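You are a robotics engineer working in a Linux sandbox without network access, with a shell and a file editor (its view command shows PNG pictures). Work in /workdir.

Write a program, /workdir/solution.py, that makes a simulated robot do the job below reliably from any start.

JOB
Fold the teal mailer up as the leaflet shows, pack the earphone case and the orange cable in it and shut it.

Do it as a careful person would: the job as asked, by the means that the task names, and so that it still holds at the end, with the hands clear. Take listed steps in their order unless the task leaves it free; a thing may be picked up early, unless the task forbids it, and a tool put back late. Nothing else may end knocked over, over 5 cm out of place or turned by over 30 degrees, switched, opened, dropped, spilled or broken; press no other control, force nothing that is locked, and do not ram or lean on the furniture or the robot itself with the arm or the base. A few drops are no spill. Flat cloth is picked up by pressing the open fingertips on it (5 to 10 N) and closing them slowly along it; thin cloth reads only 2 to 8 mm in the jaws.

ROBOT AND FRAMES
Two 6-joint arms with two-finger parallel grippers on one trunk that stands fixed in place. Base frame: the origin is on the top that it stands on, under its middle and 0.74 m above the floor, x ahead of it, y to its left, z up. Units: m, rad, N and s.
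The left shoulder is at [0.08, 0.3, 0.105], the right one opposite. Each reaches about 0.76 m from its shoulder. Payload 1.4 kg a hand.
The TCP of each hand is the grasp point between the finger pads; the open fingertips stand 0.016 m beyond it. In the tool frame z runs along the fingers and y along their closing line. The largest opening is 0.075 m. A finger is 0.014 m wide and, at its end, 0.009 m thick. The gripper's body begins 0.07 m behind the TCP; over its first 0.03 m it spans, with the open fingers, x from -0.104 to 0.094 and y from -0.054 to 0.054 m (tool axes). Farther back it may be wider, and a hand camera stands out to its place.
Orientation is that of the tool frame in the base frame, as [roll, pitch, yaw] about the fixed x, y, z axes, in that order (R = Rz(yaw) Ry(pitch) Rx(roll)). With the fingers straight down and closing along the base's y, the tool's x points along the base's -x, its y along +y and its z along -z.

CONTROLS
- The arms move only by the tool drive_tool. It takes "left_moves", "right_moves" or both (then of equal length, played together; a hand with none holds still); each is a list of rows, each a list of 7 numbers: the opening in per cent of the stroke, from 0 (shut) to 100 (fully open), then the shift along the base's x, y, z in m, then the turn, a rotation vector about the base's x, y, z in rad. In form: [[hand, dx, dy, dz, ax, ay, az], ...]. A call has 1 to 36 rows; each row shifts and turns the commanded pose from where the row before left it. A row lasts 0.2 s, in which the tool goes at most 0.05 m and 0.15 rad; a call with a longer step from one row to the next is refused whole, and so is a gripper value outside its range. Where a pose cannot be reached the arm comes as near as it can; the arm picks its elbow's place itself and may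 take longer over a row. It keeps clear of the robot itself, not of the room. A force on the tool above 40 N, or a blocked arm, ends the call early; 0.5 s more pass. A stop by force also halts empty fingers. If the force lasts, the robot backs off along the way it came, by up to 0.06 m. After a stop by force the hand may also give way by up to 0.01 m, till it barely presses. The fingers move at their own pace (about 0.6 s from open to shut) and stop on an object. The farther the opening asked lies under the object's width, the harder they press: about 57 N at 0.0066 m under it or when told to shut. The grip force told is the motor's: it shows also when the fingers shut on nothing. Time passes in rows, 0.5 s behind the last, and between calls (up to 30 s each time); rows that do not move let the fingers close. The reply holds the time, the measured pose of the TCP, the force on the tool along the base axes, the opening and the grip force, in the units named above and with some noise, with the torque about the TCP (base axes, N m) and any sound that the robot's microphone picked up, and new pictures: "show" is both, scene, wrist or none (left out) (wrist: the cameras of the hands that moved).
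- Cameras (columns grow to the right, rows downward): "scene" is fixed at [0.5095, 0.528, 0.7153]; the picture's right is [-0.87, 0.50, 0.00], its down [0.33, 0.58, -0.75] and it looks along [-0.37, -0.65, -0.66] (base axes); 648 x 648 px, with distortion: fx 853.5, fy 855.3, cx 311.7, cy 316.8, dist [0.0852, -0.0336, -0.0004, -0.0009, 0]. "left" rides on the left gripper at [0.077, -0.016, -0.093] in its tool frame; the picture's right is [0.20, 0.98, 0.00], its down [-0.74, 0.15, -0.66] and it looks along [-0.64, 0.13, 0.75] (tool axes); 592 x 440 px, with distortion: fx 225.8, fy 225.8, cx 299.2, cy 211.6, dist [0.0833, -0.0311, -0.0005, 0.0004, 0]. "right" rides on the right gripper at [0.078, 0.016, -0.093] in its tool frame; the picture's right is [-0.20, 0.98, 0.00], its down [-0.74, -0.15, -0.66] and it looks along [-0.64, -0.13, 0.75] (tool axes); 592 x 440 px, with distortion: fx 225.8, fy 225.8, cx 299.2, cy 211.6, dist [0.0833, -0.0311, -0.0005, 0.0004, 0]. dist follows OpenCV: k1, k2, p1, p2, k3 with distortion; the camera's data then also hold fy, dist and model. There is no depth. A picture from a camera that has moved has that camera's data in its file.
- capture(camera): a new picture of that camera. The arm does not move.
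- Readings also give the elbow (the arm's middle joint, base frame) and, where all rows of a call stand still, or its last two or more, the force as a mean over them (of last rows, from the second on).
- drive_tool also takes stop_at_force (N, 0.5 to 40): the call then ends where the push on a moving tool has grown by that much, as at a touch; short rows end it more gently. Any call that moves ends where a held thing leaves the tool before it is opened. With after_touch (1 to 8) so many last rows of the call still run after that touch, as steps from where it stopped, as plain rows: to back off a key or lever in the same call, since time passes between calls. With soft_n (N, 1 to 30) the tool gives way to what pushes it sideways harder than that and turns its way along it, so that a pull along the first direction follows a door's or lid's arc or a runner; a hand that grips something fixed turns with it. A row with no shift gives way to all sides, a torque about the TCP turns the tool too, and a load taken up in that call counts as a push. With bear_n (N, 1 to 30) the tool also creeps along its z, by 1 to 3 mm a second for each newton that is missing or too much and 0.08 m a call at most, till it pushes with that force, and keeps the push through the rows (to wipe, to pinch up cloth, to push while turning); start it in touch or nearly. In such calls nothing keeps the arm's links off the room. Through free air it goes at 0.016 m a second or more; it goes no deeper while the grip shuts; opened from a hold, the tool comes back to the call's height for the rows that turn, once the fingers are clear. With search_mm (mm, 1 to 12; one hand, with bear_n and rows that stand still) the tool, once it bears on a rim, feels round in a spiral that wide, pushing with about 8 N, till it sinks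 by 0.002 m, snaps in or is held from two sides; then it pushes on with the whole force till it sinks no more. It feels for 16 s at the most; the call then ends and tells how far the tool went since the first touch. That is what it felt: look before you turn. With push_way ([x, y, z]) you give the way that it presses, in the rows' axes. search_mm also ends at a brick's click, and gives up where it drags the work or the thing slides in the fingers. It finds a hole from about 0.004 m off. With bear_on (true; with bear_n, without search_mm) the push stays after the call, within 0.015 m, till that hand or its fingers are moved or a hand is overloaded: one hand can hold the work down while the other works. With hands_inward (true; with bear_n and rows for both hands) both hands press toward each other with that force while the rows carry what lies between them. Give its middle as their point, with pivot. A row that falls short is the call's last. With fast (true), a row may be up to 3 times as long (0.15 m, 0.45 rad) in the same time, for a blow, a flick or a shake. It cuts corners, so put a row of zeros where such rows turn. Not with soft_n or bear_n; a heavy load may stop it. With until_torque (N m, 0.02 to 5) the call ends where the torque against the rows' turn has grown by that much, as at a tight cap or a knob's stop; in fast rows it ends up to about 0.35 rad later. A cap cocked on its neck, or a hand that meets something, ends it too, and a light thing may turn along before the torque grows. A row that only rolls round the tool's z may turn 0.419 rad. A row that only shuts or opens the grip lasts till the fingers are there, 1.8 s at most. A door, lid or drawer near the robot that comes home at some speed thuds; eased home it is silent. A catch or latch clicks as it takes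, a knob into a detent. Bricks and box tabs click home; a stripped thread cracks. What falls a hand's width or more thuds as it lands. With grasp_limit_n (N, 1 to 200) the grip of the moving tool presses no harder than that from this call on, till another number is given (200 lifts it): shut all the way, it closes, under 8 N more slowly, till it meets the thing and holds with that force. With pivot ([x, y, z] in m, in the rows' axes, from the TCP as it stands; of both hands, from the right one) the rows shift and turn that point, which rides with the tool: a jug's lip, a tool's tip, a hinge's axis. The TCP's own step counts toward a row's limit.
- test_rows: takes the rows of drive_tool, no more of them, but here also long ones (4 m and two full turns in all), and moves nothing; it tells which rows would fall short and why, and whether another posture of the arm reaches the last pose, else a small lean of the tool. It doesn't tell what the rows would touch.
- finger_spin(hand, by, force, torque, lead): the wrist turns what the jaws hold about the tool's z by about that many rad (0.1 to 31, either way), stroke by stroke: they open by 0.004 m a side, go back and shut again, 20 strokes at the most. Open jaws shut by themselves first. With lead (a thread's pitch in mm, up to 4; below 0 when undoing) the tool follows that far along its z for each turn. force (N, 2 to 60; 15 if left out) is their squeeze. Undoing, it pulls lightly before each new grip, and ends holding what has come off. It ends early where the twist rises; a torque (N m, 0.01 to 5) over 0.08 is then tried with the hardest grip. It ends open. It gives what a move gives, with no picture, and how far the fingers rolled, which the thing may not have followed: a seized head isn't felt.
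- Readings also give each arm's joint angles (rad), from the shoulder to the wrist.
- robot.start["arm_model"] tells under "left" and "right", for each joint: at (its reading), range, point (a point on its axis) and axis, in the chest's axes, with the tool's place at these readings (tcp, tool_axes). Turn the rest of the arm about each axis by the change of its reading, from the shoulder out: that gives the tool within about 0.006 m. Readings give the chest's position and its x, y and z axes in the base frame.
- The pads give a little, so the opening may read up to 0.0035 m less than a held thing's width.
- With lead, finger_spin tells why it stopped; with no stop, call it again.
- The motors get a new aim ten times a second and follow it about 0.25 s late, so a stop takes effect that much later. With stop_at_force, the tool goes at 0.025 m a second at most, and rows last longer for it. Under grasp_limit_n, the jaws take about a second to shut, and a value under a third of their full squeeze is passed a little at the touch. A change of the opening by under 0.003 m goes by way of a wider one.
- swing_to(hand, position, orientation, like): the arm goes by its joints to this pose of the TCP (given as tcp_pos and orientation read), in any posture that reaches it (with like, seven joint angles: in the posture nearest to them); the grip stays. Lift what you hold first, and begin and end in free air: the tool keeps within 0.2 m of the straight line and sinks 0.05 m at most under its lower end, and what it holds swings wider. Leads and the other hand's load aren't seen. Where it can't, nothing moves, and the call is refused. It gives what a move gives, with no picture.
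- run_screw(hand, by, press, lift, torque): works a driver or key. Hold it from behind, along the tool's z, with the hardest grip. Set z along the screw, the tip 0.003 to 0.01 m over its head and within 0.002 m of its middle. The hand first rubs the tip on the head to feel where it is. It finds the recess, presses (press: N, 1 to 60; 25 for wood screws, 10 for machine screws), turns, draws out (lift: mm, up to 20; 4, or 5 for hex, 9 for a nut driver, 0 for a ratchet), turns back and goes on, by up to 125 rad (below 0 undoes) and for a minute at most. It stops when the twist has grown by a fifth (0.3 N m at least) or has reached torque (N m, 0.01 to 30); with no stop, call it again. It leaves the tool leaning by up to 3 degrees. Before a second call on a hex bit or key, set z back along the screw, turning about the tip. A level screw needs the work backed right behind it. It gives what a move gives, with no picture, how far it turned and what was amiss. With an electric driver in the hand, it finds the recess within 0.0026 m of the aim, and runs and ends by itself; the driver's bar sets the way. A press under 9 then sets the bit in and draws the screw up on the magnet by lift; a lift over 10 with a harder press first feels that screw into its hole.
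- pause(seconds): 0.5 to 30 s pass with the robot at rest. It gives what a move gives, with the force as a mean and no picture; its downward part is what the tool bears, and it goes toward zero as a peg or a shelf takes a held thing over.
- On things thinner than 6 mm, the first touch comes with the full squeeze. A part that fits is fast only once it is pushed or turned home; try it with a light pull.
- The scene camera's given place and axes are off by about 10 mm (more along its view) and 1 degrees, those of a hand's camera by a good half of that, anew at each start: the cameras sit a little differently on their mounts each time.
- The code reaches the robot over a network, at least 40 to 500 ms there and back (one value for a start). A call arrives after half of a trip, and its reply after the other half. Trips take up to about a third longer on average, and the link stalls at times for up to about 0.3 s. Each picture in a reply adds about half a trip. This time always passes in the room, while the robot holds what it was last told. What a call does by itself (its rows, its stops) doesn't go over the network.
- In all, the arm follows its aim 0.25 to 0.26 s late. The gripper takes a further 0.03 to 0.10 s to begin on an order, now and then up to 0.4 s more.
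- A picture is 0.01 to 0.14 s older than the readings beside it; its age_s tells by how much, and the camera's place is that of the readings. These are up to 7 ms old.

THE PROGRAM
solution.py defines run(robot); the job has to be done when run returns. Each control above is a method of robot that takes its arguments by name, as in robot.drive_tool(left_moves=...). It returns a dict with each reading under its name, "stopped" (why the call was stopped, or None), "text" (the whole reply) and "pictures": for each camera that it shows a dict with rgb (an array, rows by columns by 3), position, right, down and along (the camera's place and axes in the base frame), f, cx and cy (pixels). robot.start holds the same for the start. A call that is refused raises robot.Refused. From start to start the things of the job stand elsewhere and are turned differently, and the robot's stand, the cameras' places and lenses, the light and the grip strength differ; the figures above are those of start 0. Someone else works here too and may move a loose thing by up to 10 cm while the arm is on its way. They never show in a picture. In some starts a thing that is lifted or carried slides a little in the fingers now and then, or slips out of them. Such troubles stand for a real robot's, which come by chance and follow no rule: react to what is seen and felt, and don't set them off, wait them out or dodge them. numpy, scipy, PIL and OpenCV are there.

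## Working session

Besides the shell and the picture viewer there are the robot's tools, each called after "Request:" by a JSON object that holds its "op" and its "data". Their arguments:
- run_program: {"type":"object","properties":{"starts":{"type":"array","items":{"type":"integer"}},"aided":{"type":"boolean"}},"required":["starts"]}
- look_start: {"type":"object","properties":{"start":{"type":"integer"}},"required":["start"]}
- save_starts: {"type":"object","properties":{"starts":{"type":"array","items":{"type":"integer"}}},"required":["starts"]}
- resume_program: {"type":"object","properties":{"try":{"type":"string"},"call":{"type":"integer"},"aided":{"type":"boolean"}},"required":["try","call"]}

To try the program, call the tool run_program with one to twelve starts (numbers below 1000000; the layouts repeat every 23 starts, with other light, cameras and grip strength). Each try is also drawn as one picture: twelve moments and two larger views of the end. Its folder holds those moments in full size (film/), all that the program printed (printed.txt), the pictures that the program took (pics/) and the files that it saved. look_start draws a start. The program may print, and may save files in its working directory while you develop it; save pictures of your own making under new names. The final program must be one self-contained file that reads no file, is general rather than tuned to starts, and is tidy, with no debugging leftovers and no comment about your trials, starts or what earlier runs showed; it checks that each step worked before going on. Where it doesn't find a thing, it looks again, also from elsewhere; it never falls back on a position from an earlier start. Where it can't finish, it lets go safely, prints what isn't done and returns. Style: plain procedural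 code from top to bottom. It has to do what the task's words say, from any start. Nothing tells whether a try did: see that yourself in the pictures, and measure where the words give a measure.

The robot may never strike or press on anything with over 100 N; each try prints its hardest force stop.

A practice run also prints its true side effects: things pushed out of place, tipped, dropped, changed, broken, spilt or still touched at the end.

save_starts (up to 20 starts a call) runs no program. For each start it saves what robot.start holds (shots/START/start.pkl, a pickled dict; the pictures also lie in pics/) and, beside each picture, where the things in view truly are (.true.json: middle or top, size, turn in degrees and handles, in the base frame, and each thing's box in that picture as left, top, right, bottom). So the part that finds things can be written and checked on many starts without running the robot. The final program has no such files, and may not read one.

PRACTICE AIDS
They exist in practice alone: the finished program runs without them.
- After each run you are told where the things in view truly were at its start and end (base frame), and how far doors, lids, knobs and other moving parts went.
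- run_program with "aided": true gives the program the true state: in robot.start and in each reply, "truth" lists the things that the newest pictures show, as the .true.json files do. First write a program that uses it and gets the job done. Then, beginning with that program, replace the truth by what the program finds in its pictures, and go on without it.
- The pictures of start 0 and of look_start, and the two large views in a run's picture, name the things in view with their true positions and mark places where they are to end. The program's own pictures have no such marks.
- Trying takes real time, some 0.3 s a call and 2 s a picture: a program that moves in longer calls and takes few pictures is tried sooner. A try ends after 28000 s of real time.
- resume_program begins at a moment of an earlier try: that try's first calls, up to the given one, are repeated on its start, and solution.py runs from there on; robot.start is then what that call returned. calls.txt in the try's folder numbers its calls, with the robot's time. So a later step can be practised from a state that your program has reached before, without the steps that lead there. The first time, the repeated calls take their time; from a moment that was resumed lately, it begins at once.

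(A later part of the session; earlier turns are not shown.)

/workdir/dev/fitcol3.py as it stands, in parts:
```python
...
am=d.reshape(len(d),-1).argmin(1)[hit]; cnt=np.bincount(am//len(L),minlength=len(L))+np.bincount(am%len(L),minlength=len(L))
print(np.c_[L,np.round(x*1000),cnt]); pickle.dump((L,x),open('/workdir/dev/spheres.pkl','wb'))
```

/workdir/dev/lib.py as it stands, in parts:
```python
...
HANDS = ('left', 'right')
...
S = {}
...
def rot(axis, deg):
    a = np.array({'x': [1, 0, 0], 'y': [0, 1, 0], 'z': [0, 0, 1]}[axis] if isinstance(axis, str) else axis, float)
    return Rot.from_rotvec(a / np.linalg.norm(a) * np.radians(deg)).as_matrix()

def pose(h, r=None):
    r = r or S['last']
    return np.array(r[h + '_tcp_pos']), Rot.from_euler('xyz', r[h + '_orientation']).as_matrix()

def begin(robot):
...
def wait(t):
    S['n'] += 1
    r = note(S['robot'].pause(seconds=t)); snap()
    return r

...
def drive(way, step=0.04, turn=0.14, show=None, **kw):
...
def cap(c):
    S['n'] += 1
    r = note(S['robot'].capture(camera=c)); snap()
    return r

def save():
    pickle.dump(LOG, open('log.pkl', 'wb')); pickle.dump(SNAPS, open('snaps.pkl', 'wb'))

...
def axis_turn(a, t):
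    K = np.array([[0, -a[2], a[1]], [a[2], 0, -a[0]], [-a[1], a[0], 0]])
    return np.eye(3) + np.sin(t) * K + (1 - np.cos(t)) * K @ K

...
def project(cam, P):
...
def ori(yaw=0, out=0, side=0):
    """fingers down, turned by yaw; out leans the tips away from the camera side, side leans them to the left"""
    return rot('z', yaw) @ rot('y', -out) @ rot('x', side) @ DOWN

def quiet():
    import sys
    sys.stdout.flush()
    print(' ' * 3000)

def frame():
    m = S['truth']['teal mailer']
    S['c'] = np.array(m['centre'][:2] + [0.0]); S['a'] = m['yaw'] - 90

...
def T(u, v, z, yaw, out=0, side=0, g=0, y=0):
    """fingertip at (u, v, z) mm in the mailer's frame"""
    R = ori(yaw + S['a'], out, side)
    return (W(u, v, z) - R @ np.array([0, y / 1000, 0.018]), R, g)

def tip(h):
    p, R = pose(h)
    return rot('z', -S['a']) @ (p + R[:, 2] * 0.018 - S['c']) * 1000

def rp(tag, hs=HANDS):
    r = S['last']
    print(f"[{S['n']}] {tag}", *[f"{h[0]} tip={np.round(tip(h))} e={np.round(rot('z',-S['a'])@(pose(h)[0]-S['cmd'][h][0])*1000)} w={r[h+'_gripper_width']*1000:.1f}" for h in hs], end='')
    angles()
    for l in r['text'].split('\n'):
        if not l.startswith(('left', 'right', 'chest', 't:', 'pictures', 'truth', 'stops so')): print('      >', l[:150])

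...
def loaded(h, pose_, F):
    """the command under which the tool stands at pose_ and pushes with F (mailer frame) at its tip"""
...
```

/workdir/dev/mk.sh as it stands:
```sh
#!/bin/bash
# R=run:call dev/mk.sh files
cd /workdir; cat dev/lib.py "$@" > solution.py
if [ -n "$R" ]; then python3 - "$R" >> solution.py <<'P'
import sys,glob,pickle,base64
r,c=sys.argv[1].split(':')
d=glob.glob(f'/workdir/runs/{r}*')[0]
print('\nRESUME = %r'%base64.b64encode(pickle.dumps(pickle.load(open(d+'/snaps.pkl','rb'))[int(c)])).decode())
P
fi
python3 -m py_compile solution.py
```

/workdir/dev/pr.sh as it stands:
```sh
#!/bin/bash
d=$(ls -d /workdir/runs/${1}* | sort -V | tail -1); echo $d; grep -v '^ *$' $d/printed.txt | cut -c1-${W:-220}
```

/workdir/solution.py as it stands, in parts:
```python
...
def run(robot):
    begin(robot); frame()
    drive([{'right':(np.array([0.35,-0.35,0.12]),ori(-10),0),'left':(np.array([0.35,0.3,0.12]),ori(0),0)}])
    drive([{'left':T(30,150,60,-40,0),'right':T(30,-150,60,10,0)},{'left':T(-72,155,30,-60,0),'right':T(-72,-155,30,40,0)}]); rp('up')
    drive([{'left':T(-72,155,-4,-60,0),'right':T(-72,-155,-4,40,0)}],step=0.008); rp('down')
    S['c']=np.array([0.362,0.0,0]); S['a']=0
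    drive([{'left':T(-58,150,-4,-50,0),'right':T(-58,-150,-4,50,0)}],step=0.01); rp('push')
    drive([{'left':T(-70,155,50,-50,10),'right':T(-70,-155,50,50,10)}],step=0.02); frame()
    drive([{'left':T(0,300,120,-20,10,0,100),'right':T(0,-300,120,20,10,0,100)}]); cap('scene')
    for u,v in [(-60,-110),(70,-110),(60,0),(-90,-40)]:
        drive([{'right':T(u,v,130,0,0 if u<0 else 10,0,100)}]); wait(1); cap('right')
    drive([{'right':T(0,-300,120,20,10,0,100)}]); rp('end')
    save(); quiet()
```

```bash
cd /workdir; sed -i 's/T(0,300,120,-20,10,0,100),.right.:T(0,-300,120,20,10,0,100)/T(0,300,100,-20,20,0,100),"right":T(0,-300,100,20,20,0,100)/; s/T(0,-300,120,20,10,0,100)/T(0,-300,100,20,20,0,100)/; s/T(-70,155,50,-50,10)/T(-70,155,50,-50,10)/' dev/p1.py; cat > dev/p1.py <<'P'

def run(robot):
    begin(robot); frame()
    drive([{'right':(np.array([0.35,-0.35,0.12]),ori(-10),0),'left':(np.array([0.35,0.3,0.12]),ori(0),0)}])
    drive([{'left':T(30,150,60,-40,0),'right':T(30,-150,60,10,0)},{'left':T(-72,155,30,-60,0),'right':T(-72,-155,30,40,0)}]); rp('up')
    drive([{'left':T(-72,155,-4,-60,0),'right':T(-72,-155,-4,40,0)}],step=0.008); rp('down')
    S['c']=np.array([0.362,0.0,0]); S['a']=0
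    drive([{'left':T(-58,150,-4,-50,0),'right':T(-58,-150,-4,50,0)}],step=0.01); rp('push')
    drive([{'left':T(-70,155,50,-50,10),'right':T(-70,-155,50,50,10)}],step=0.02); frame()
    drive([{'left':T(0,300,100,-20,20,0,100),'right':T(0,-300,100,20,20,0,100)}]); cap('scene')
    for u,v in [(-60,-110),(70,-110),(60,0),(-90,-40)]:
        drive([{'right':T(u,v,110,0,5 if u<0 else 10,0,100)}]); wait(1); cap('right')
    drive([{'right':T(0,-300,100,20,20,0,100)}]); rp('end')
    save(); quiet()
P
dev/mk.sh dev/p1.py; python3 dev/dry.py 16
```

```text
dry okDRY call 6 right margin 0.02 row 7 [-1.14 -0.81  2.32  1.52  1.24 -1.24]
DRY call 8 right margin -0.01 row 2 [ 0.52 -0.91  2.31  1.55  1.68  0.57]
DRY call 20 right margin -0.01 row 5 [-0.72 -0.96  2.34  1.55  1.35 -0.77]
```

```bash
cd /workdir; sed -i "s/T(-70,155,50,-50,10),'right':T(-70,-155,50,50,10)/T(-70,155,50,-40,20),'right':T(-70,-155,50,40,20)/; s/5 if u<0 else 10/15 if u<0 else 10/" dev/p1.py; dev/mk.sh dev/p1.py; python3 dev/dry.py 16
```

```text
dry okDRY call 6 right margin 0.02 row 7 [-1.14 -0.81  2.32  1.52  1.24 -1.24]
DRY call 8 right margin -0.03 row 2 [ 0.75 -0.96  2.32  1.57  1.79  0.78]
DRY call 20 right margin -0.04 row 3 [ 1.06 -0.9   2.32  1.58  1.84  1.07]
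```

Request:
{"op": "run_program", "data": {"starts": [16], "aided": true}}

```text
start 16: the program ran to its end; ended at 26 s after 20 calls; force stops 0; side effects: none; picture: runs/020_start16/film.png
truly, at the start (base frame, m): teal mailer middle [0.182, -0.076, 0.002], turned 77.0 degrees; earphone case middle [0.148, 0.215, 0.01], turned 98.0 degrees; teal mailer inside top [0.179, -0.075, 0.003], turned 77.0 degrees; orange cable middle [0.228, -0.438, 0.009], turned 178.0 degrees; yellow cloth middle [0.181, -0.615, 0.006]; teal mailer right inner wall middle [0.226, 0.113, 0.002], turned to 0.0 degrees (shut 90.0, open 0.0); blue towel middle [-0.093, -0.617, 0.01]; teal mailer right wall top middle [0.218, 0.08, 0.002], turned to 0.0 degrees (shut 90.0, open 0.0); teal mailer left inner wall middle [0.139, -0.265, 0.002], turned to 0.0 degrees (shut 90.0, open 0.0); teal mailer right front ear middle [0.292, 0.017, 0.002], turned to -0.0 degrees (shut 90.0, open 0.0); teal mailer right outer wall middle [0.21, 0.046, 0.002], turned to -0.0 degrees (shut 90.0, open 0.0); teal mailer left wall top middle [0.147, -0.232, 0.002], turned to 0.0 degrees (shut 90.0, open 0.0); teal mailer left front ear middle [0.241, -0.207, 0.002], turned to -0.0 degrees (shut 90.0, open 0.0); teal mailer left outer wall middle [0.155, -0.198, 0.002], turned to -0.0 degrees (shut 90.0, open 0.0); teal mailer right back ear middle [0.123, 0.056, 0.002], turned to 0.0 degrees (shut 90.0, open 0.0); teal mailer left back ear middle [0.072, -0.169, 0.002], turned to 0.0 degrees (shut 90.0, open 0.0)
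truly, at the end (base frame, m): teal mailer middle [0.19, -0.076, 0.002], turned 79.0 degrees; earphone case middle [0.148, 0.215, 0.01], turned 98.0 degrees; teal mailer inside top [0.186, -0.075, 0.003], turned 79.0 degrees; orange cable middle [0.228, -0.438, 0.009], turned 178.0 degrees; teal mailer right inner wall middle [0.228, 0.115, 0.002], turned to 0.0 degrees (shut 90.0, open 0.0); teal mailer left back ear middle [0.082, -0.171, 0.002], turned to 0.0 degrees (shut 90.0, open 0.0); teal mailer right wall top middle [0.221, 0.081, 0.002], turned to 0.0 degrees (shut 90.0, open 0.0); teal mailer left outer wall middle [0.165, -0.198, 0.002], turned to -0.0 degrees (shut 90.0, open 0.0); teal mailer left wall top middle [0.159, -0.232, 0.002], turned to -0.0 degrees (shut 90.0, open 0.0); teal mailer left lid wing middle [-0.002, -0.144, 0.002], turned to 0.0 degrees (shut 90.0, open 0.0); teal mailer left inner wall middle [0.152, -0.266, 0.002], turned to -0.0 degrees (shut 90.0, open 0.0); teal mailer right outer wall middle [0.214, 0.047, 0.002], turned to -0.0 degrees (shut 90.0, open 0.0); teal mailer back wall middle [0.104, -0.058, 0.002], turned to 0.0 degrees (shut 90.0, open 0.0); teal mailer right front ear middle [0.297, 0.02, 0.002], turned to 0.0 degrees (shut 90.0, open 0.0); teal mailer lid middle [0.019, -0.041, 0.002], turned to 0.0 degrees (shut 90.0, open 0.0); teal mailer left front ear middle [0.252, -0.205, 0.002], turned to 0.0 degrees (shut 90.0, open 0.0)
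truly, parts that move: teal mailer right inner wall turns from 90 (shut) to 0 (open) degrees: 0 at the start, 0 to 0 on the way, 0 at the end; teal mailer right wall top turns from 90 (shut) to 0 (open) degrees: 0 at the start, 0 to 0 on the way, 0 at the end; teal mailer left inner wall turns from 90 (shut) to 0 (open) degrees: 0 at the start, 0 to 0 on the way, -0 at the end; teal mailer right front ear turns from 90 (shut) to 0 (open) degrees: -0 at the start, -0 to -0 on the way, 0 at the end; teal mailer right outer wall turns from 90 (shut) to 0 (open) degrees: -0 at the start, -0 to -0 on the way, -0 at the end; teal mailer left wall top turns from 90 (shut) to 0 (open) degrees: 0 at the start, 0 to 0 on the way, -0 at the end; teal mailer left front ear turns from 90 (shut) to 0 (open) degrees: -0 at the start, -0 to -0 on the way, 0 at the end; teal mailer left outer wall turns from 90 (shut) to 0 (open) degrees: -0 at the start, -0 to -0 on the way, -0 at the end
```

```bash
cd /workdir; dev/pr.sh; FLIP=1 C=2 python3 dev/sheet.py '0[1-9]*right' '009*scene'
```

```text
/workdir/runs/020_start16
REACH ["right hand out of reach, approached as far as the arm can: row 10 (row 10: the arm would meet the robot's body; short by 0.012 m and 0.052 rad)"]
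STOPPED None
[2] up l tip=[-47. 152.  35.] e=[0. 0. 0.] w=0.0 r tip=[ -34. -153.   41.] e=[0. 0. 0.] w=0.1     [0.182, -0.076, 0.002] 77.0 0 
REACH ["right hand out of reach, approached as far as the arm can: row 1 (row 1: the arm would meet the robot's body; short by 0.007 m and 0.017 rad)"]
STOPPED None
[3] down l tip=[-51. 153.  31.] e=[0. 0. 0.] w=0.0 r tip=[ -34. -153.   41.] e=[0. 0. 0.] w=0.1     [0.182, -0.076, 0.002] 77.0 0 
[4] push l tip=[-63. 149.  -1.] e=[-5. -1.  3.] w=0.0 r tip=[ -70. -156.    3.] e=[-11.  -6.   7.] w=0.1     [0.19, -0.076, 0.002] 79.0 0 
REACH ["right hand out of reach, approached as far as the arm can: row 3 (row 3: the arm would meet the robot's body; short by 0.017 m and 0.035 rad)"]
STOPPED None
REACH ["right hand out of reach, approached as far as the arm can: row 1 (row 1: the arm would meet the robot's body; short by 0.03 m and 0.14 rad)"]
STOPPED None
REACH ["right hand out of reach, approached as far as the arm can: row 3 (row 3: the arm would meet the robot's body; short by 0.022 m and 0.035 rad)"]
STOPPED None
[20] end l tip=[ 33. 270.  72.] e=[0. 1. 0.] w=74.9 r tip=[ -63. -130.  108.] e=[0. 0. 0.] w=75.2     [0.19, -0.076, 0.002] 79.0 0 
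/workdir/runs/020_start16 5 (1296, 1944)
```

View /tmp/a.png

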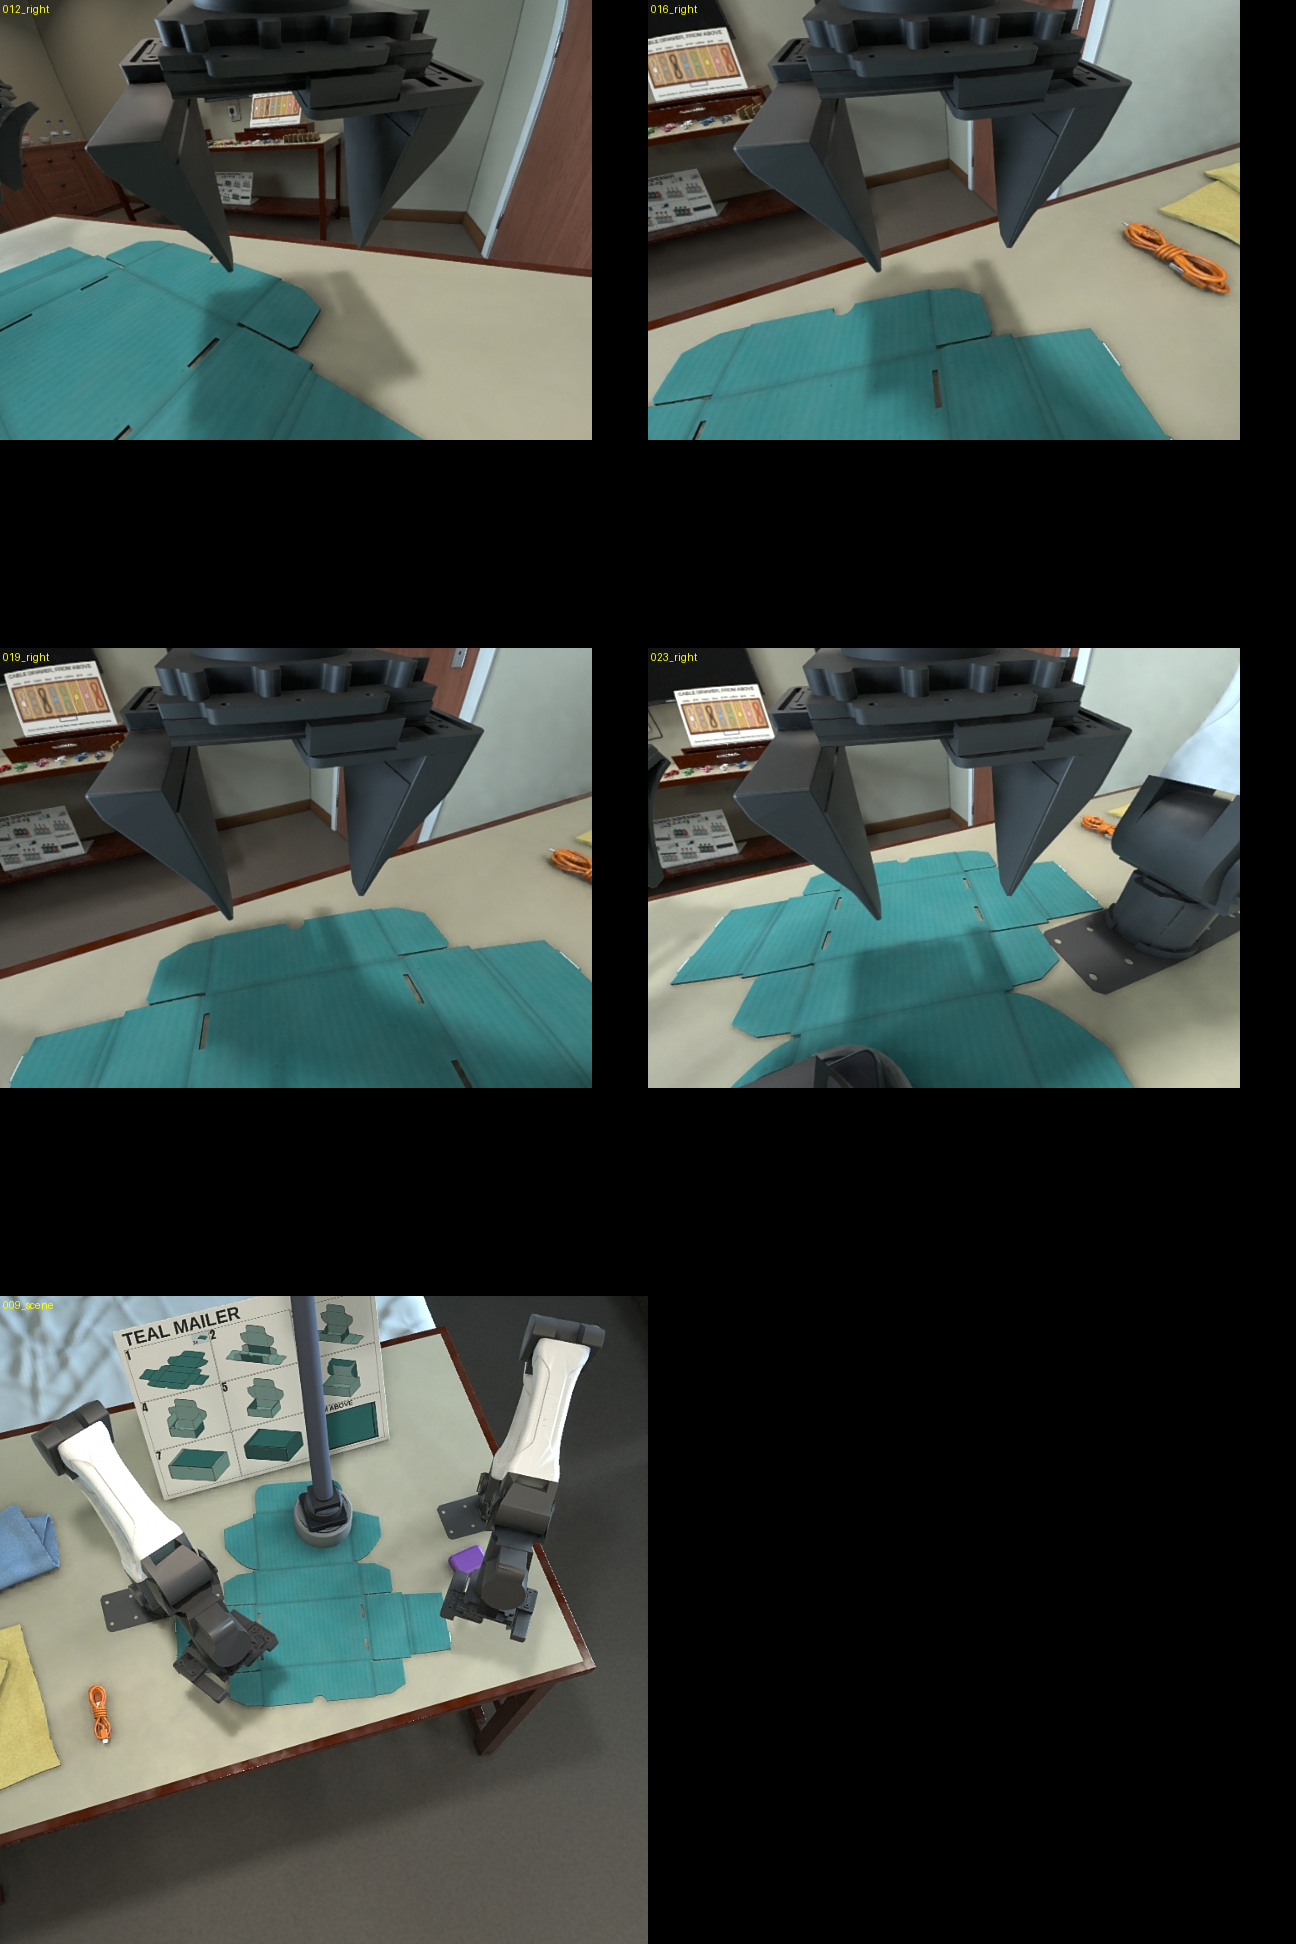

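```bash
cd /workdir; cat > dev/rect.py <<'P'
import sys; sys.path.insert(0,'/workdir/dev')
from lib import *
from PIL import Image
L=pickle.load(open('/workdir/runs/020_start16/log.pkl','rb'))
cams=[c for r in L for k,c in r.get('pictures',{}).items() if k=='right'][1:]
sc=[c for r in L for k,c in r.get('pictures',{}).items() if k=='scene'][-1]
S['c']=np.array([0.19,-0.076,0]); S['a']=-11
def rect(cam,u0,u1,v0,v1,s):
    U,V=np.meshgrid(np.arange(u0,u1,1/s),np.arange(v0,v1,1/s),indexing='ij')
    P=S['c']+np.stack([U,V,0*U+3],-1)@rot('z',S['a']).T/1000
    uv=project(cam,P).astype(np.float32); im=cv2.remap(cam['rgb'],uv[...,0],uv[...,1],cv2.INTER_CUBIC)
    for u in range(u0,u1,20):
        for v in range(v0,v1,20): cv2.circle(im,(int((v-v0)*s),int((u-u0)*s)),1,(255,0,0),-1)
        cv2.putText(im,str(u),(0,int((u-u0)*s)+4),0,.35,(255,255,0))
    for v in range(v0,v1,20): cv2.putText(im,str(v),(int((v-v0)*s)-10,10),0,.35,(255,255,0))
    return im
a=rect(sc,-300,140,-160,260,2.2); Image.fromarray(a).save('/tmp/a.png')
b=np.hstack([rect(cams[1],-80,140,-240,-40,3.2),rect(cams[3],-200,20,-200,0,3.2)]); Image.fromarray(b).save('/tmp/b.png')
P
python3 dev/rect.py
```

```text
(no output)
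```

View /tmp/a.png

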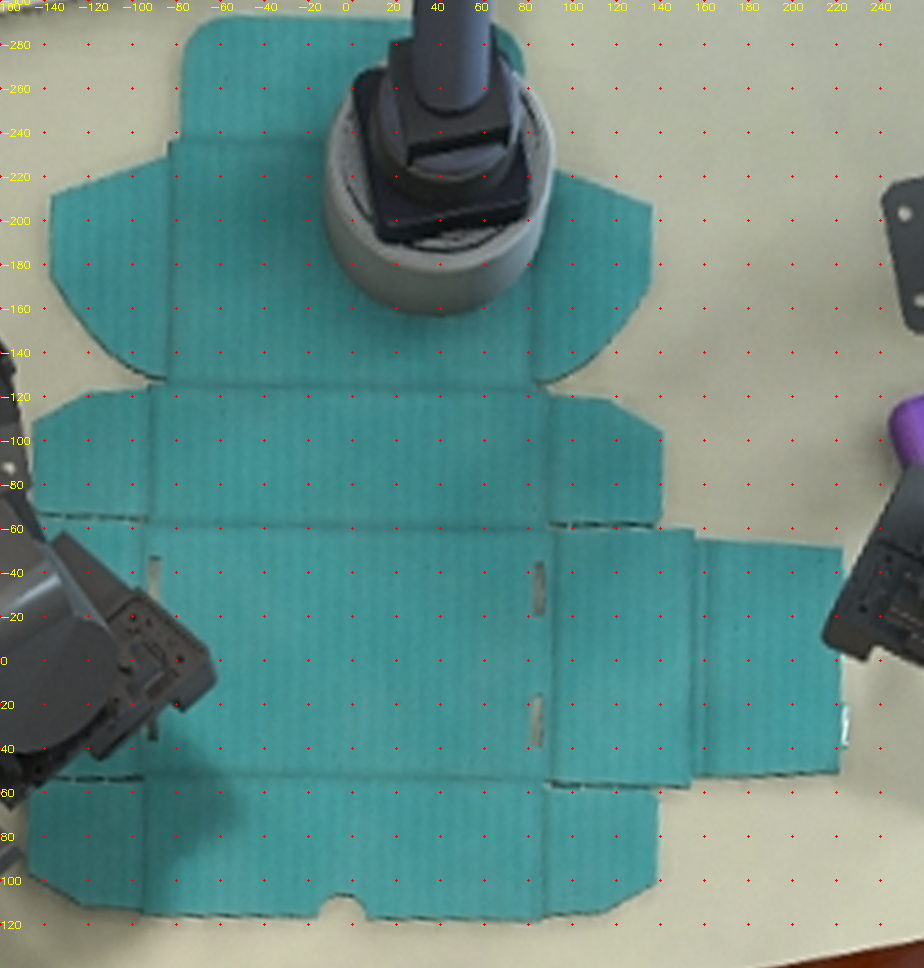

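View /tmp/b.png

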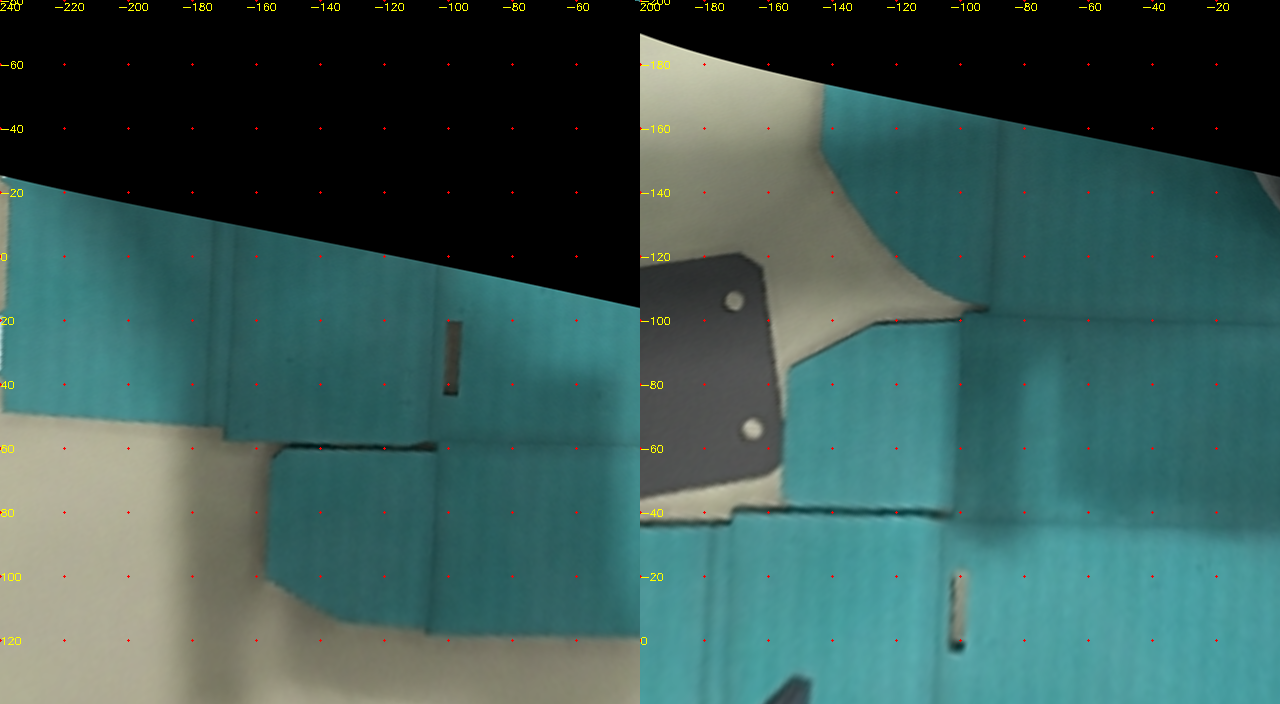

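```bash
cd /workdir; cat >> dev/lib.py <<'P'

def blank_panels():
    """name -> (parent, hinge point, hinge axis, outline), flat, in mm; l is the +v side"""
    box = lambda u0, u1, v0, v1: [(u0, v0), (u1, v0), (u1, v1), (u0, v1)]
    P = {'base': (None, (0, 0), (0, 1), box(-56.5, 56.5, -93.3, 93.3)),
         'F': ('base', (56.5, 0), (0, -1), [(56.5, -90), (118.7, -90), (118.7, -11), (111, -8), (108, 0), (111, 8), (118.7, 11), (118.7, 90), (56.5, 90)]),
         'B': ('base', (-56.5, 0), (0, 1), box(-119.2, -56.5, -90, 90)),
         'L': ('B', (-119.2, 0), (0, 1), box(-229.1, -119.2, -82, 82)),
         'T': ('L', (-229.1, 0), (0, 1), [(-229.1, -77), (-229.1, 77), (-268, 76), (-280, 71), (-285, 58), (-285, -58), (-280, -71), (-268, -76)])}
    for n, s in (('l', 1), ('r', -1)):
        m = lambda pts, k=1: [(k * u, s * v) for u, v in pts]
        ear = [(58.5, 90), (116, 90), (114.5, 118), (101, 142), (62.5, 142), (58.5, 138)]
        P['EF' + n] = ('F', (0, s * 90), (s, 0), m(ear))
        P['EB' + n] = ('B', (0, s * 90), (s, 0), m(ear, -1))
        P['O' + n] = ('base', (0, s * 93.3), (s, 0), m(box(-57, 57, 93.3, 156.3)))
        P['C' + n] = ('O' + n, (0, s * 156.3), (s, 0), m(box(-53.5, 53.5, 156.3, 163.2)))
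        P['I' + n] = ('C' + n, (0, s * 163.2), (s, 0), m([(-53, 163.2), (53, 163.2), (50, 224), (-50, 224)]))
        P['W' + n] = ('L', (0, s * 82), (s, 0), m([(-121, 82), (-124, 95), (-131, 108), (-146, 123), (-168, 135), (-203, 135), (-222, 82)]))
    return P

PANELS = blank_panels()

def fold(ang):
    """name -> (R, t) that carry flat points (mm) to their folded place"""
    out = {}
    for n, (par, o, ax, _) in PANELS.items():
        R0, t0 = out[par] if par else (np.eye(3), np.zeros(3))
        o = np.array([*o, 1.5]); R = axis_turn(np.array([*ax, 0.0]), np.radians(ang.get(n, 0)))
        out[n] = (R0 @ R, t0 + R0 @ (o - R @ o))
    return out

NAMES = {'front wall': 'F', 'back wall': 'B', 'lid': 'L', 'tuck flap': 'T'}
for _a, _n in (('right', 'l'), ('left', 'r')):
    NAMES.update({f'{_a} front ear': 'EF' + _n, f'{_a} back ear': 'EB' + _n, f'{_a} outer wall': 'O' + _n, f'{_a} wall top': 'C' + _n, f'{_a} inner wall': 'I' + _n, f'{_a} lid wing': 'W' + _n})

def angles(tag=''):
    T = S['truth']
    m = T.get('teal mailer', {})
    print('  ', np.round(np.array(m.get('centre')) * 1000).astype(int).tolist(), m.get('yaw'), m.get('tilt'), ' '.join(f"{NAMES.get(n, n)}={x['now']:.0f}" for n, x in sorted(T.items(), key=lambda k: NAMES.get(k[0], k[0])) if 'now' in x and x['n'] == S['n'] and abs(x['now']) >= 1.5))

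def frame():
    if 'DRY' in globals() and S['n']: return
    m = S['truth']['teal mailer']
    S['c'] = np.array(m['centre'][:2] + [0.0]); S['a'] = m['yaw'] - 90

def rp(tag, hs=HANDS):
    r = S['last']
    I = lambda x: ','.join(str(int(round(k))) for k in x)
    print(f"[{S['n']}] {tag}", *[f"{h[0]}({I(tip(h))}) e({I(rot('z',-S['a'])@(pose(h)[0]-S['cmd'][h][0])*1000)}) w{r[h+'_gripper_width']*1000:.0f}" for h in hs], end='')
    angles()
    for l in r['text'].split('\n'):
        if l and not l.startswith(('left', 'right', 'chest', 't:', 'pictures', 'truth', 'stops so')): print('      >', l[:150])
P
cat > dev/p1.py <<'P'

def run(robot):
    begin(robot); frame()
    drive([{'right':(np.array([0.35,-0.35,0.12]),ori(-10),0),'left':(np.array([0.35,0.3,0.12]),ori(0),0)}])
    both=lambda u,v,z:{'left':T(u,v,z,0),'right':T(u,-v,z,0)}
    drive([both(82,168,25)]); rp('up')
    drive([both(82,168,-3)],step=0.008); rp('down')
    drive([both(82,132,-3)],step=0.01); rp('squeeze')
    c0,a0=S['c'],S['a']
    for f in (.33,.66,1):
        S['c']=c0+(np.array([0.357,0.0,0])-c0)*f; S['a']=a0*(1-f)
        drive([both(82,132,-3)],step=0.01); rp('pull')
    drive([both(82,170,-3),both(82,170,40)],step=0.02); rp('off'); frame()
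    cap('scene')
    save(); quiet()
P
dev/mk.sh dev/p1.py; python3 dev/dry.py 16
```

```text
dry ok
```

Request:
{"op": "run_program", "data": {"starts": [16], "aided": true}}

```text
start 16: the program ran to its end; ended at 15 s after 9 calls; force stops 0; side effects: none; picture: runs/021_start16/film.png
truly, at the start (base frame, m): teal mailer middle [0.182, -0.076, 0.002], turned 77.0 degrees; earphone case middle [0.148, 0.215, 0.01], turned 98.0 degrees; teal mailer inside top [0.179, -0.075, 0.003], turned 77.0 degrees; orange cable middle [0.228, -0.438, 0.009], turned 178.0 degrees; yellow cloth middle [0.181, -0.615, 0.006]; teal mailer right inner wall middle [0.226, 0.113, 0.002], turned to 0.0 degrees (shut 90.0, open 0.0); blue towel middle [-0.093, -0.617, 0.01]; teal mailer right wall top middle [0.218, 0.08, 0.002], turned to 0.0 degrees (shut 90.0, open 0.0); teal mailer left inner wall middle [0.139, -0.265, 0.002], turned to 0.0 degrees (shut 90.0, open 0.0); teal mailer right front ear middle [0.292, 0.017, 0.002], turned to -0.0 degrees (shut 90.0, open 0.0); teal mailer right outer wall middle [0.21, 0.046, 0.002], turned to -0.0 degrees (shut 90.0, open 0.0); teal mailer left wall top middle [0.147, -0.232, 0.002], turned to 0.0 degrees (shut 90.0, open 0.0); teal mailer left front ear middle [0.241, -0.207, 0.002], turned to -0.0 degrees (shut 90.0, open 0.0); teal mailer left outer wall middle [0.155, -0.198, 0.002], turned to -0.0 degrees (shut 90.0, open 0.0); teal mailer right back ear middle [0.123, 0.056, 0.002], turned to 0.0 degrees (shut 90.0, open 0.0); teal mailer left back ear middle [0.072, -0.169, 0.002], turned to 0.0 degrees (shut 90.0, open 0.0)
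truly, at the end (base frame, m): teal mailer middle [0.356, -0.001, 0.002], turned 90.0 degrees; earphone case middle [0.148, 0.215, 0.01], turned 98.0 degrees; teal mailer inside top [0.352, -0.001, 0.003], turned 90.0 degrees; orange cable middle [0.228, -0.438, 0.009], turned 178.0 degrees; teal mailer right front ear middle [0.442, 0.114, 0.001], turned to -1.5 degrees (shut 90.0, open 0.0); teal mailer left front ear middle [0.443, -0.115, 0.001], turned to -1.4 degrees (shut 90.0, open 0.0); teal mailer left wall top middle [0.356, -0.161, 0.002], turned to 0.0 degrees (shut 90.0, open 0.0); teal mailer left inner wall middle [0.357, -0.195, 0.002], turned to -0.0 degrees (shut 90.0, open 0.0); teal mailer right wall top middle [0.355, 0.159, 0.002], turned to -0.0 degrees (shut 90.0, open 0.0); teal mailer right inner wall middle [0.354, 0.193, 0.002], turned to -0.0 degrees (shut 90.0, open 0.0); teal mailer left outer wall middle [0.356, -0.126, 0.002], turned to 0.0 degrees (shut 90.0, open 0.0); teal mailer right outer wall middle [0.355, 0.124, 0.002], turned to 0.0 degrees (shut 90.0, open 0.0); teal mailer front wall middle [0.443, 0.0, 0.001], turned to -0.3 degrees (shut 90.0, open 0.0); teal mailer left back ear middle [0.269, -0.116, 0.002], turned to 0.0 degrees (shut 90.0, open 0.0); teal mailer right back ear middle [0.268, 0.114, 0.002], turned to 0.0 degrees (shut 90.0, open 0.0); teal mailer back wall middle [0.267, -0.001, 0.002], turned to -0.0 degrees (shut 90.0, open 0.0)
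truly, parts that move: teal mailer right inner wall turns from 90 (shut) to 0 (open) degrees: 0 at the start, 0 to 0 on the way, -0 at the end; teal mailer right wall top turns from 90 (shut) to 0 (open) degrees: 0 at the start, 0 to 0 on the way, -0 at the end; teal mailer left inner wall turns from 90 (shut) to 0 (open) degrees: 0 at the start, 0 to 0 on the way, -0 at the end; teal mailer right front ear turns from 90 (shut) to 0 (open) degrees: -0 at the start, -1.5 to 0.1 on the way, -1.5 at the end; teal mailer right outer wall turns from 90 (shut) to 0 (open) degrees: -0 at the start, -0 to -0 on the way, 0 at the end; teal mailer left wall top turns from 90 (shut) to 0 (open) degrees: 0 at the start, 0 to 0 on the way, 0 at the end; teal mailer left front ear turns from 90 (shut) to 0 (open) degrees: -0 at the start, -1.4 to -0 on the way, -1.4 at the end; teal mailer left outer wall turns from 90 (shut) to 0 (open) degrees: -0 at the start, -0 to -0 on the way, 0 at the end
```

```bash
cd /workdir; dev/pr.sh
```

```text
/workdir/runs/021_start16
[2] up l(81,163,27) e(-1,-5,2) w0 r(81,-167,25) e(-1,1,0) w0   [182, -76, 2] 77.0 0 
[3] down l(82,165,0) e(0,-3,3) w0 r(80,-166,-1) e(-2,1,2) w0   [182, -76, 2] 77.0 0 
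[4] squeeze l(79,153,1) e(-2,20,4) w0 r(80,-153,0) e(-2,-20,3) w0   [181, -77, 2] 77.0 0 
[5] pull l(70,146,0) e(-11,13,3) w0 r(68,-159,0) e(-13,-25,3) w0   [227, -56, 2] 81.0 0 
[6] pull l(73,144,0) e(-8,12,3) w0 r(68,-159,-1) e(-13,-25,2) w0   [287, -32, 2] 85.0 0 
[7] pull l(78,150,-2) e(-4,17,1) w0 r(77,-152,-3) e(-5,-18,0) w0   [353, -2, 2] 90.0 0 
[8] off l(82,172,34) e(1,2,-6) w0 r(79,-171,35) e(-3,-1,-5) w0   [356, -1, 2] 90.0 0 EFl=-2
```

```bash
cd /workdir; cat >> dev/lib.py <<'P'

def hold(h, P, force=18, up=25):
    """P(z) is the pose with the fingertips at height z"""
    drive([{h: P(up)}, {h: P(2), 'step': 0.008}, {h: loaded(h, P(2), [0, 0, -force]), 'step': 0.008}])

def unhold(h, P, up=40):
    drive([{h: P(4), 'step': 0.015}, {h: P(up)}])

def arc(hinge, sign, r, deg, off=0):
    """a point r along a panel that stands at deg, off behind its outer face; sign is the way it lies when flat"""
    c, s = np.cos(np.radians(deg)), np.sin(np.radians(deg))
    return hinge + sign * (r * c + off * s), 1.5 + r * s - off * c
P
cat > dev/p2.py <<'P'

def run(robot):
    begin(robot)
    P=lambda z:T(98,60,z,-30,15)
    U=lambda u,v,z,roll=0:T(u,v,z,0,-roll,65,100,-37)
    drive([{'left':P(25),'right':T(-60,-200,60,0,0,30,100,-37)},{'right':U(-150,-165,40)},{'right':U(-160,-160,16)}]); rp('ready')
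    for z in (-10,-20,-28):
        drive([{'left':P(z)}],step=0.006); rp('press',['left'])
    cap('right')
    drive([{'right':U(-160,-85,16)}],step=0.02); rp('under',['right']); cap('scene')
    drive([{'left':P(25)}],step=0.006); rp('release')
    H=lambda z:T(-5,30,z,-60,10,-15,100)
    drive([{'left':H(45)}]); hold('left',H); rp('hold')
    for b in (20,35,50,60):
        u,z=arc(-56.5,-1,100,b+b/6,2)
        drive([{'right':U(u,-78,z,b)}],step=0.02); rp('lift',['right'])
    cap('scene')
    u,z=arc(-56.5,-1,100,28,8)
    drive([{'right':U(u,-78,z,28)},{'right':U(u,-170,z,28)}],step=0.02); rp('back',['right'])
    cap('scene')
    save(); quiet()
P
R=021:8 dev/mk.sh dev/p2.py; python3 dev/dry.py 16
```

```text
dry ok
```

Request:
{"op": "resume_program", "data": {"try": "021_start16", "call": 8, "aided": true}}

```text
start 16: the program ran to its end; ended at 37 s after 17 calls; force stops 0; side effects: parcel is still touched; picture: runs/022_start16/film.png
truly, at the start (base frame, m): teal mailer middle [0.182, -0.076, 0.002], turned 77.0 degrees; earphone case middle [0.148, 0.215, 0.01], turned 98.0 degrees; teal mailer inside top [0.179, -0.075, 0.003], turned 77.0 degrees; orange cable middle [0.228, -0.438, 0.009], turned 178.0 degrees; yellow cloth middle [0.181, -0.615, 0.006]; teal mailer right inner wall middle [0.226, 0.113, 0.002], turned to 0.0 degrees (shut 90.0, open 0.0); blue towel middle [-0.093, -0.617, 0.01]; teal mailer right wall top middle [0.218, 0.08, 0.002], turned to 0.0 degrees (shut 90.0, open 0.0); teal mailer left inner wall middle [0.139, -0.265, 0.002], turned to 0.0 degrees (shut 90.0, open 0.0); teal mailer right front ear middle [0.292, 0.017, 0.002], turned to -0.0 degrees (shut 90.0, open 0.0); teal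 mailer right outer wall middle [0.21, 0.046, 0.002], turned to -0.0 degrees (shut 90.0, open 0.0); teal mailer left wall top middle [0.147, -0.232, 0.002], turned to 0.0 degrees (shut 90.0, open 0.0); teal mailer left front ear middle [0.241, -0.207, 0.002], turned to -0.0 degrees (shut 90.0, open 0.0); teal mailer left outer wall middle [0.155, -0.198, 0.002], turned to -0.0 degrees (shut 90.0, open 0.0); teal mailer right back ear middle [0.123, 0.056, 0.002], turned to 0.0 degrees (shut 90.0, open 0.0); teal mailer left back ear middle [0.072, -0.169, 0.002], turned to 0.0 degrees (shut 90.0, open 0.0)
truly, at the end (base frame, m): teal mailer middle [0.365, 0.004, 0.004], turned 88.0 degrees; earphone case middle [0.148, 0.215, 0.01], turned 98.0 degrees; teal mailer inside top [0.361, 0.005, 0.006], turned 88.0 degrees; orange cable middle [0.228, -0.438, 0.009], turned 178.0 degrees; teal mailer left lid wing middle [0.193, -0.096, 0.05], turned to 11.4 degrees (shut 90.0, open 0.0); teal mailer back wall middle [0.278, 0.007, 0.021], turned to 6.4 degrees (shut 90.0, open 0.0); teal mailer left back ear middle [0.276, -0.108, 0.019], turned to -4.8 degrees (shut 90.0, open 0.0); teal mailer front wall middle [0.451, 0.002, -0.011], turned to -1.5 degrees (shut 90.0, open 0.0); teal mailer right outer wall middle [0.368, 0.129, 0.003], turned to 0.1 degrees (shut 90.0, open 0.0); teal mailer right back ear middle [0.283, 0.122, 0.02], turned to 0.0 degrees (shut 90.0, open 0.0); teal mailer right front ear middle [0.453, 0.117, -0.011], turned to -1.5 degrees (shut 90.0, open 0.0); teal mailer right wall top middle [0.369, 0.164, 0.003], turned to -0.0 degrees (shut 90.0, open 0.0); teal mailer left outer wall middle [0.361, -0.121, 0.005], turned to 0.0 degrees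 (shut 90.0, open 0.0); teal mailer left wall top middle [0.36, -0.155, 0.005], turned to 0.0 degrees (shut 90.0, open 0.0); teal mailer left inner wall middle [0.359, -0.19, 0.005], turned to -0.0 degrees (shut 90.0, open 0.0); teal mailer lid middle [0.195, 0.009, 0.045], turned to 0.6 degrees (shut 90.0, open 0.0)
truly, parts that move: teal mailer right inner wall turns from 90 (shut) to 0 (open) degrees: 0 at the start, 0 to 0 on the way, -0 at the end; teal mailer right wall top turns from 90 (shut) to 0 (open) degrees: 0 at the start, 0 to 0 on the way, -0 at the end; teal mailer left inner wall turns from 90 (shut) to 0 (open) degrees: 0 at the start, 0 to 0 on the way, -0 at the end; teal mailer right front ear turns from 90 (shut) to 0 (open) degrees: -0 at the start, -1.6 to 0.7 on the way, -1.5 at the end; teal mailer right outer wall turns from 90 (shut) to 0 (open) degrees: -0 at the start, -0 to 0.1 on the way, 0.1 at the end; teal mailer left wall top turns from 90 (shut) to 0 (open) degrees: 0 at the start, 0 to 0 on the way, 0 at the end; teal mailer left front ear turns from 90 (shut) to 0 (open) degrees: -0 at the start, -1.3 to 0.2 on the way, -1.3 at the end; teal mailer left outer wall turns from 90 (shut) to 0 (open) degrees: -0 at the start, -0 to 0.1 on the way, 0 at the end
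```

```bash
cd /workdir; dev/pr.sh; FLIP=1 C=2 S=0.9 CROP=80,100,580,480 python3 dev/sheet.py '0*'
```

```text
/workdir/runs/022_start16
REACH ["right hand out of reach, approached as far as the arm can: row 11 (row 11: the arm would meet the robot's body; short by 0.014 m and 0.0 rad)"]
STOPPED None
[9] ready l(99,62,24) e(0,0,0) w0 r(-151,-145,68) e(0,0,0) w75   [355, 0, 2] 90.0 0 EFl=-2
[10] press l(98,60,-5) e(0,0,5) w0   [355, -1, 4] 90.0 5 EFl=-2
[11] press l(99,59,-14) e(1,-1,6) w0   [357, 0, 6] 90.0 11 EFl=-2
[12] press l(100,59,-22) e(2,-1,6) w0   [360, 0, 8] 89.0 18 EFl=-2
[14] under r(-165,-72,43) e(-5,-3,-7) w75   [360, 3, 8] 88.0 18 B=-2 EBr=-3 EFl=-2 F=-2
[16] release l(97,60,20) e(-1,-1,-5) w0 r(-165,-72,43) e(-5,-3,-7) w75   [359, 3, 5] 88.0 9 B=-2 EFl=-2 F=-2
[18] hold l(-3,31,7) e(5,-17,50) w75 r(-165,-72,43) e(-5,-3,-7) w75   [359, 3, 5] 88.0 10 EFl=-2 F=-2
[19] lift r(-150,-67,59) e(-12,-4,-12) w75   [359, 3, 5] 88.0 10 B=3 EBr=-13 EFl=-2 F=-2 Wr=8
[20] lift r(-132,-66,82) e(-17,-4,-10) w75   [360, 3, 5] 88.0 11 B=11 EBr=-10 EFl=-2 F=-2 L=6 Wr=19
[21] lift r(-110,-66,97) e(-24,-3,-10) w75   [361, 3, 5] 88.0 10 B=19 EBr=-10 EFl=-2 F=-2 L=10 Wr=27
[22] lift r(-88,-65,107) e(-23,-2,-4) w75   [364, 4, 4] 89.0 9 B=32 EBr=-8 EFl=-2 F=-2 L=10 Wr=28
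[24] back r(-140,-151,69) e(-7,3,-2) w74   [365, 4, 4] 88.0 9 B=6 EBr=-5 EFl=-2 F=-2 Wr=11
/workdir/runs/022_start16 4 (1064, 792)
```

View /tmp/a.png

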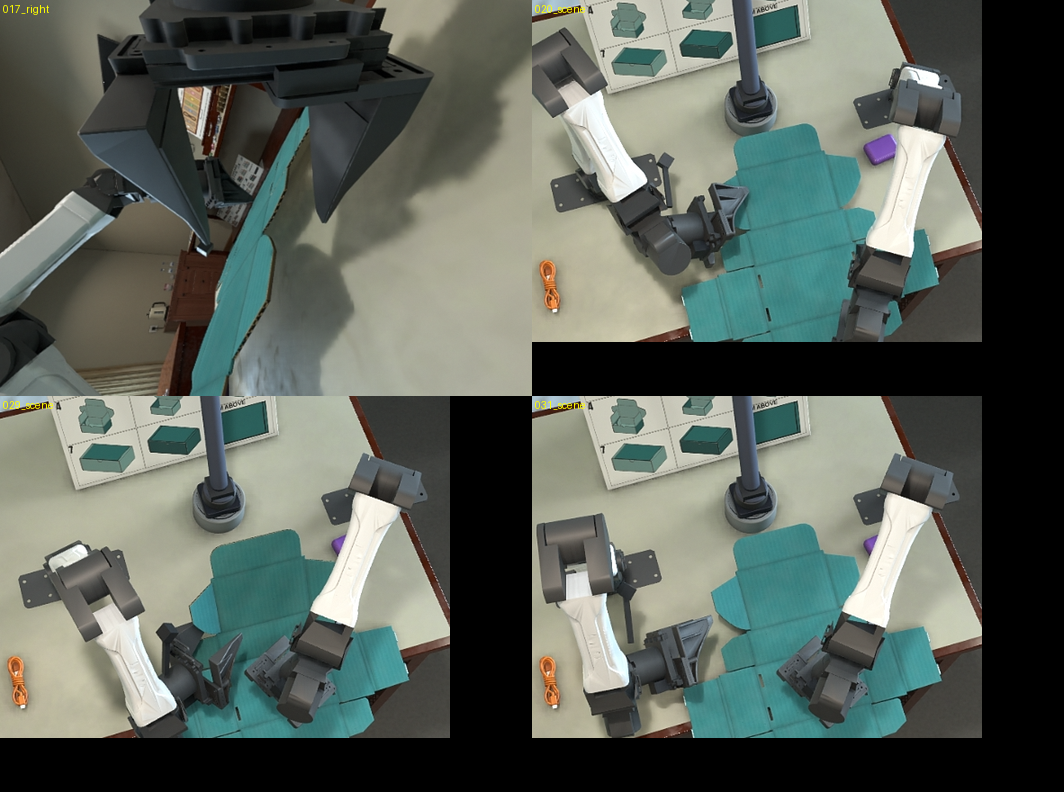

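```bash
cd /workdir; cat > dev/p2.py <<'P'

def lid_up():
    P=lambda z:T(98,60,z,-30,15)
    U=lambda u,v,z,roll=0:T(u,v,z,0,-roll,65,100,-37)
    drive([{'left':P(25),'right':T(-90,-150,70,0,0,30,100,-37)},{'right':U(-150,-148,40,10)},{'right':U(-160,-145,14,10)}]); rp('ready')
    drive([{'left':P(-23)}],step=0.006); rp('press',['left'])
    drive([{'right':U(-168,-105,14,10)}],step=0.02); rp('under',['right'])
    drive([{'left':P(25)}],step=0.006); rp('release')
    H=lambda z:T(-15,25,z,-50,15,0,65)
    drive([{'left':H(45)}]); hold('left',H); rp('hold')
    for b in (20,40,55,65):
        u,z=arc(-56.5,-1,110,b,0)
        drive([{'right':U(u,-100,z,b)}],step=0.02); rp('lift',['right'])
    cap('scene')
    u,z=arc(-56.5,-1,110,28,8)
    drive([{'right':U(u,-100,z,28)},{'right':U(u,-150,z,28)},{'right':U(u+60,-200,z+20,20)}],step=0.02); rp('back',['right'])
    unhold('left',H,60)

def front_wall():
    frame()
    U=lambda u,v,z:T(u,v,z,0,0,-65,100,37)
    H=lambda z:T(-28,-15,z,30,10,20,0)
    drive([{'left':T(60,170,60,-10,5,-30,100,37),'right':T(-20,-130,80,20,10,30,0)},{'left':U(95,165,10),'right':H(45)}]); hold('right',H); rp('hold')
    drive([{'left':U(97,160,-35)},{'left':U(97,72,-35)}],step=0.025); rp('under',['left']); cap('left')
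    for f in (0,25,50,75,100,125,150,172,190):
        u,z=arc(56.5,1,42,f,5)
        drive([{'left':U(u,72,z)}],step=0.015); rp('fold %d'%f,['left'])
    cap('left')
    drive([{'left':U(*np.insert(arc(56.5,1,42,f,8),1,72))} for f in (150,120,90,70)]+[{'left':U(90,170,60)}],step=0.02); rp('back')
    unhold('right',H,60)

def run(robot):
    begin(robot)
    lid_up(); front_wall(); cap('scene')
    save(); quiet()
P
R=021:8 dev/mk.sh dev/p2.py; python3 dev/dry.py 16
```

```text
dry okDRY call 18 right margin -0.03 row 1 [0.15 0.66 1.84 1.57 0.3  0.22]
```

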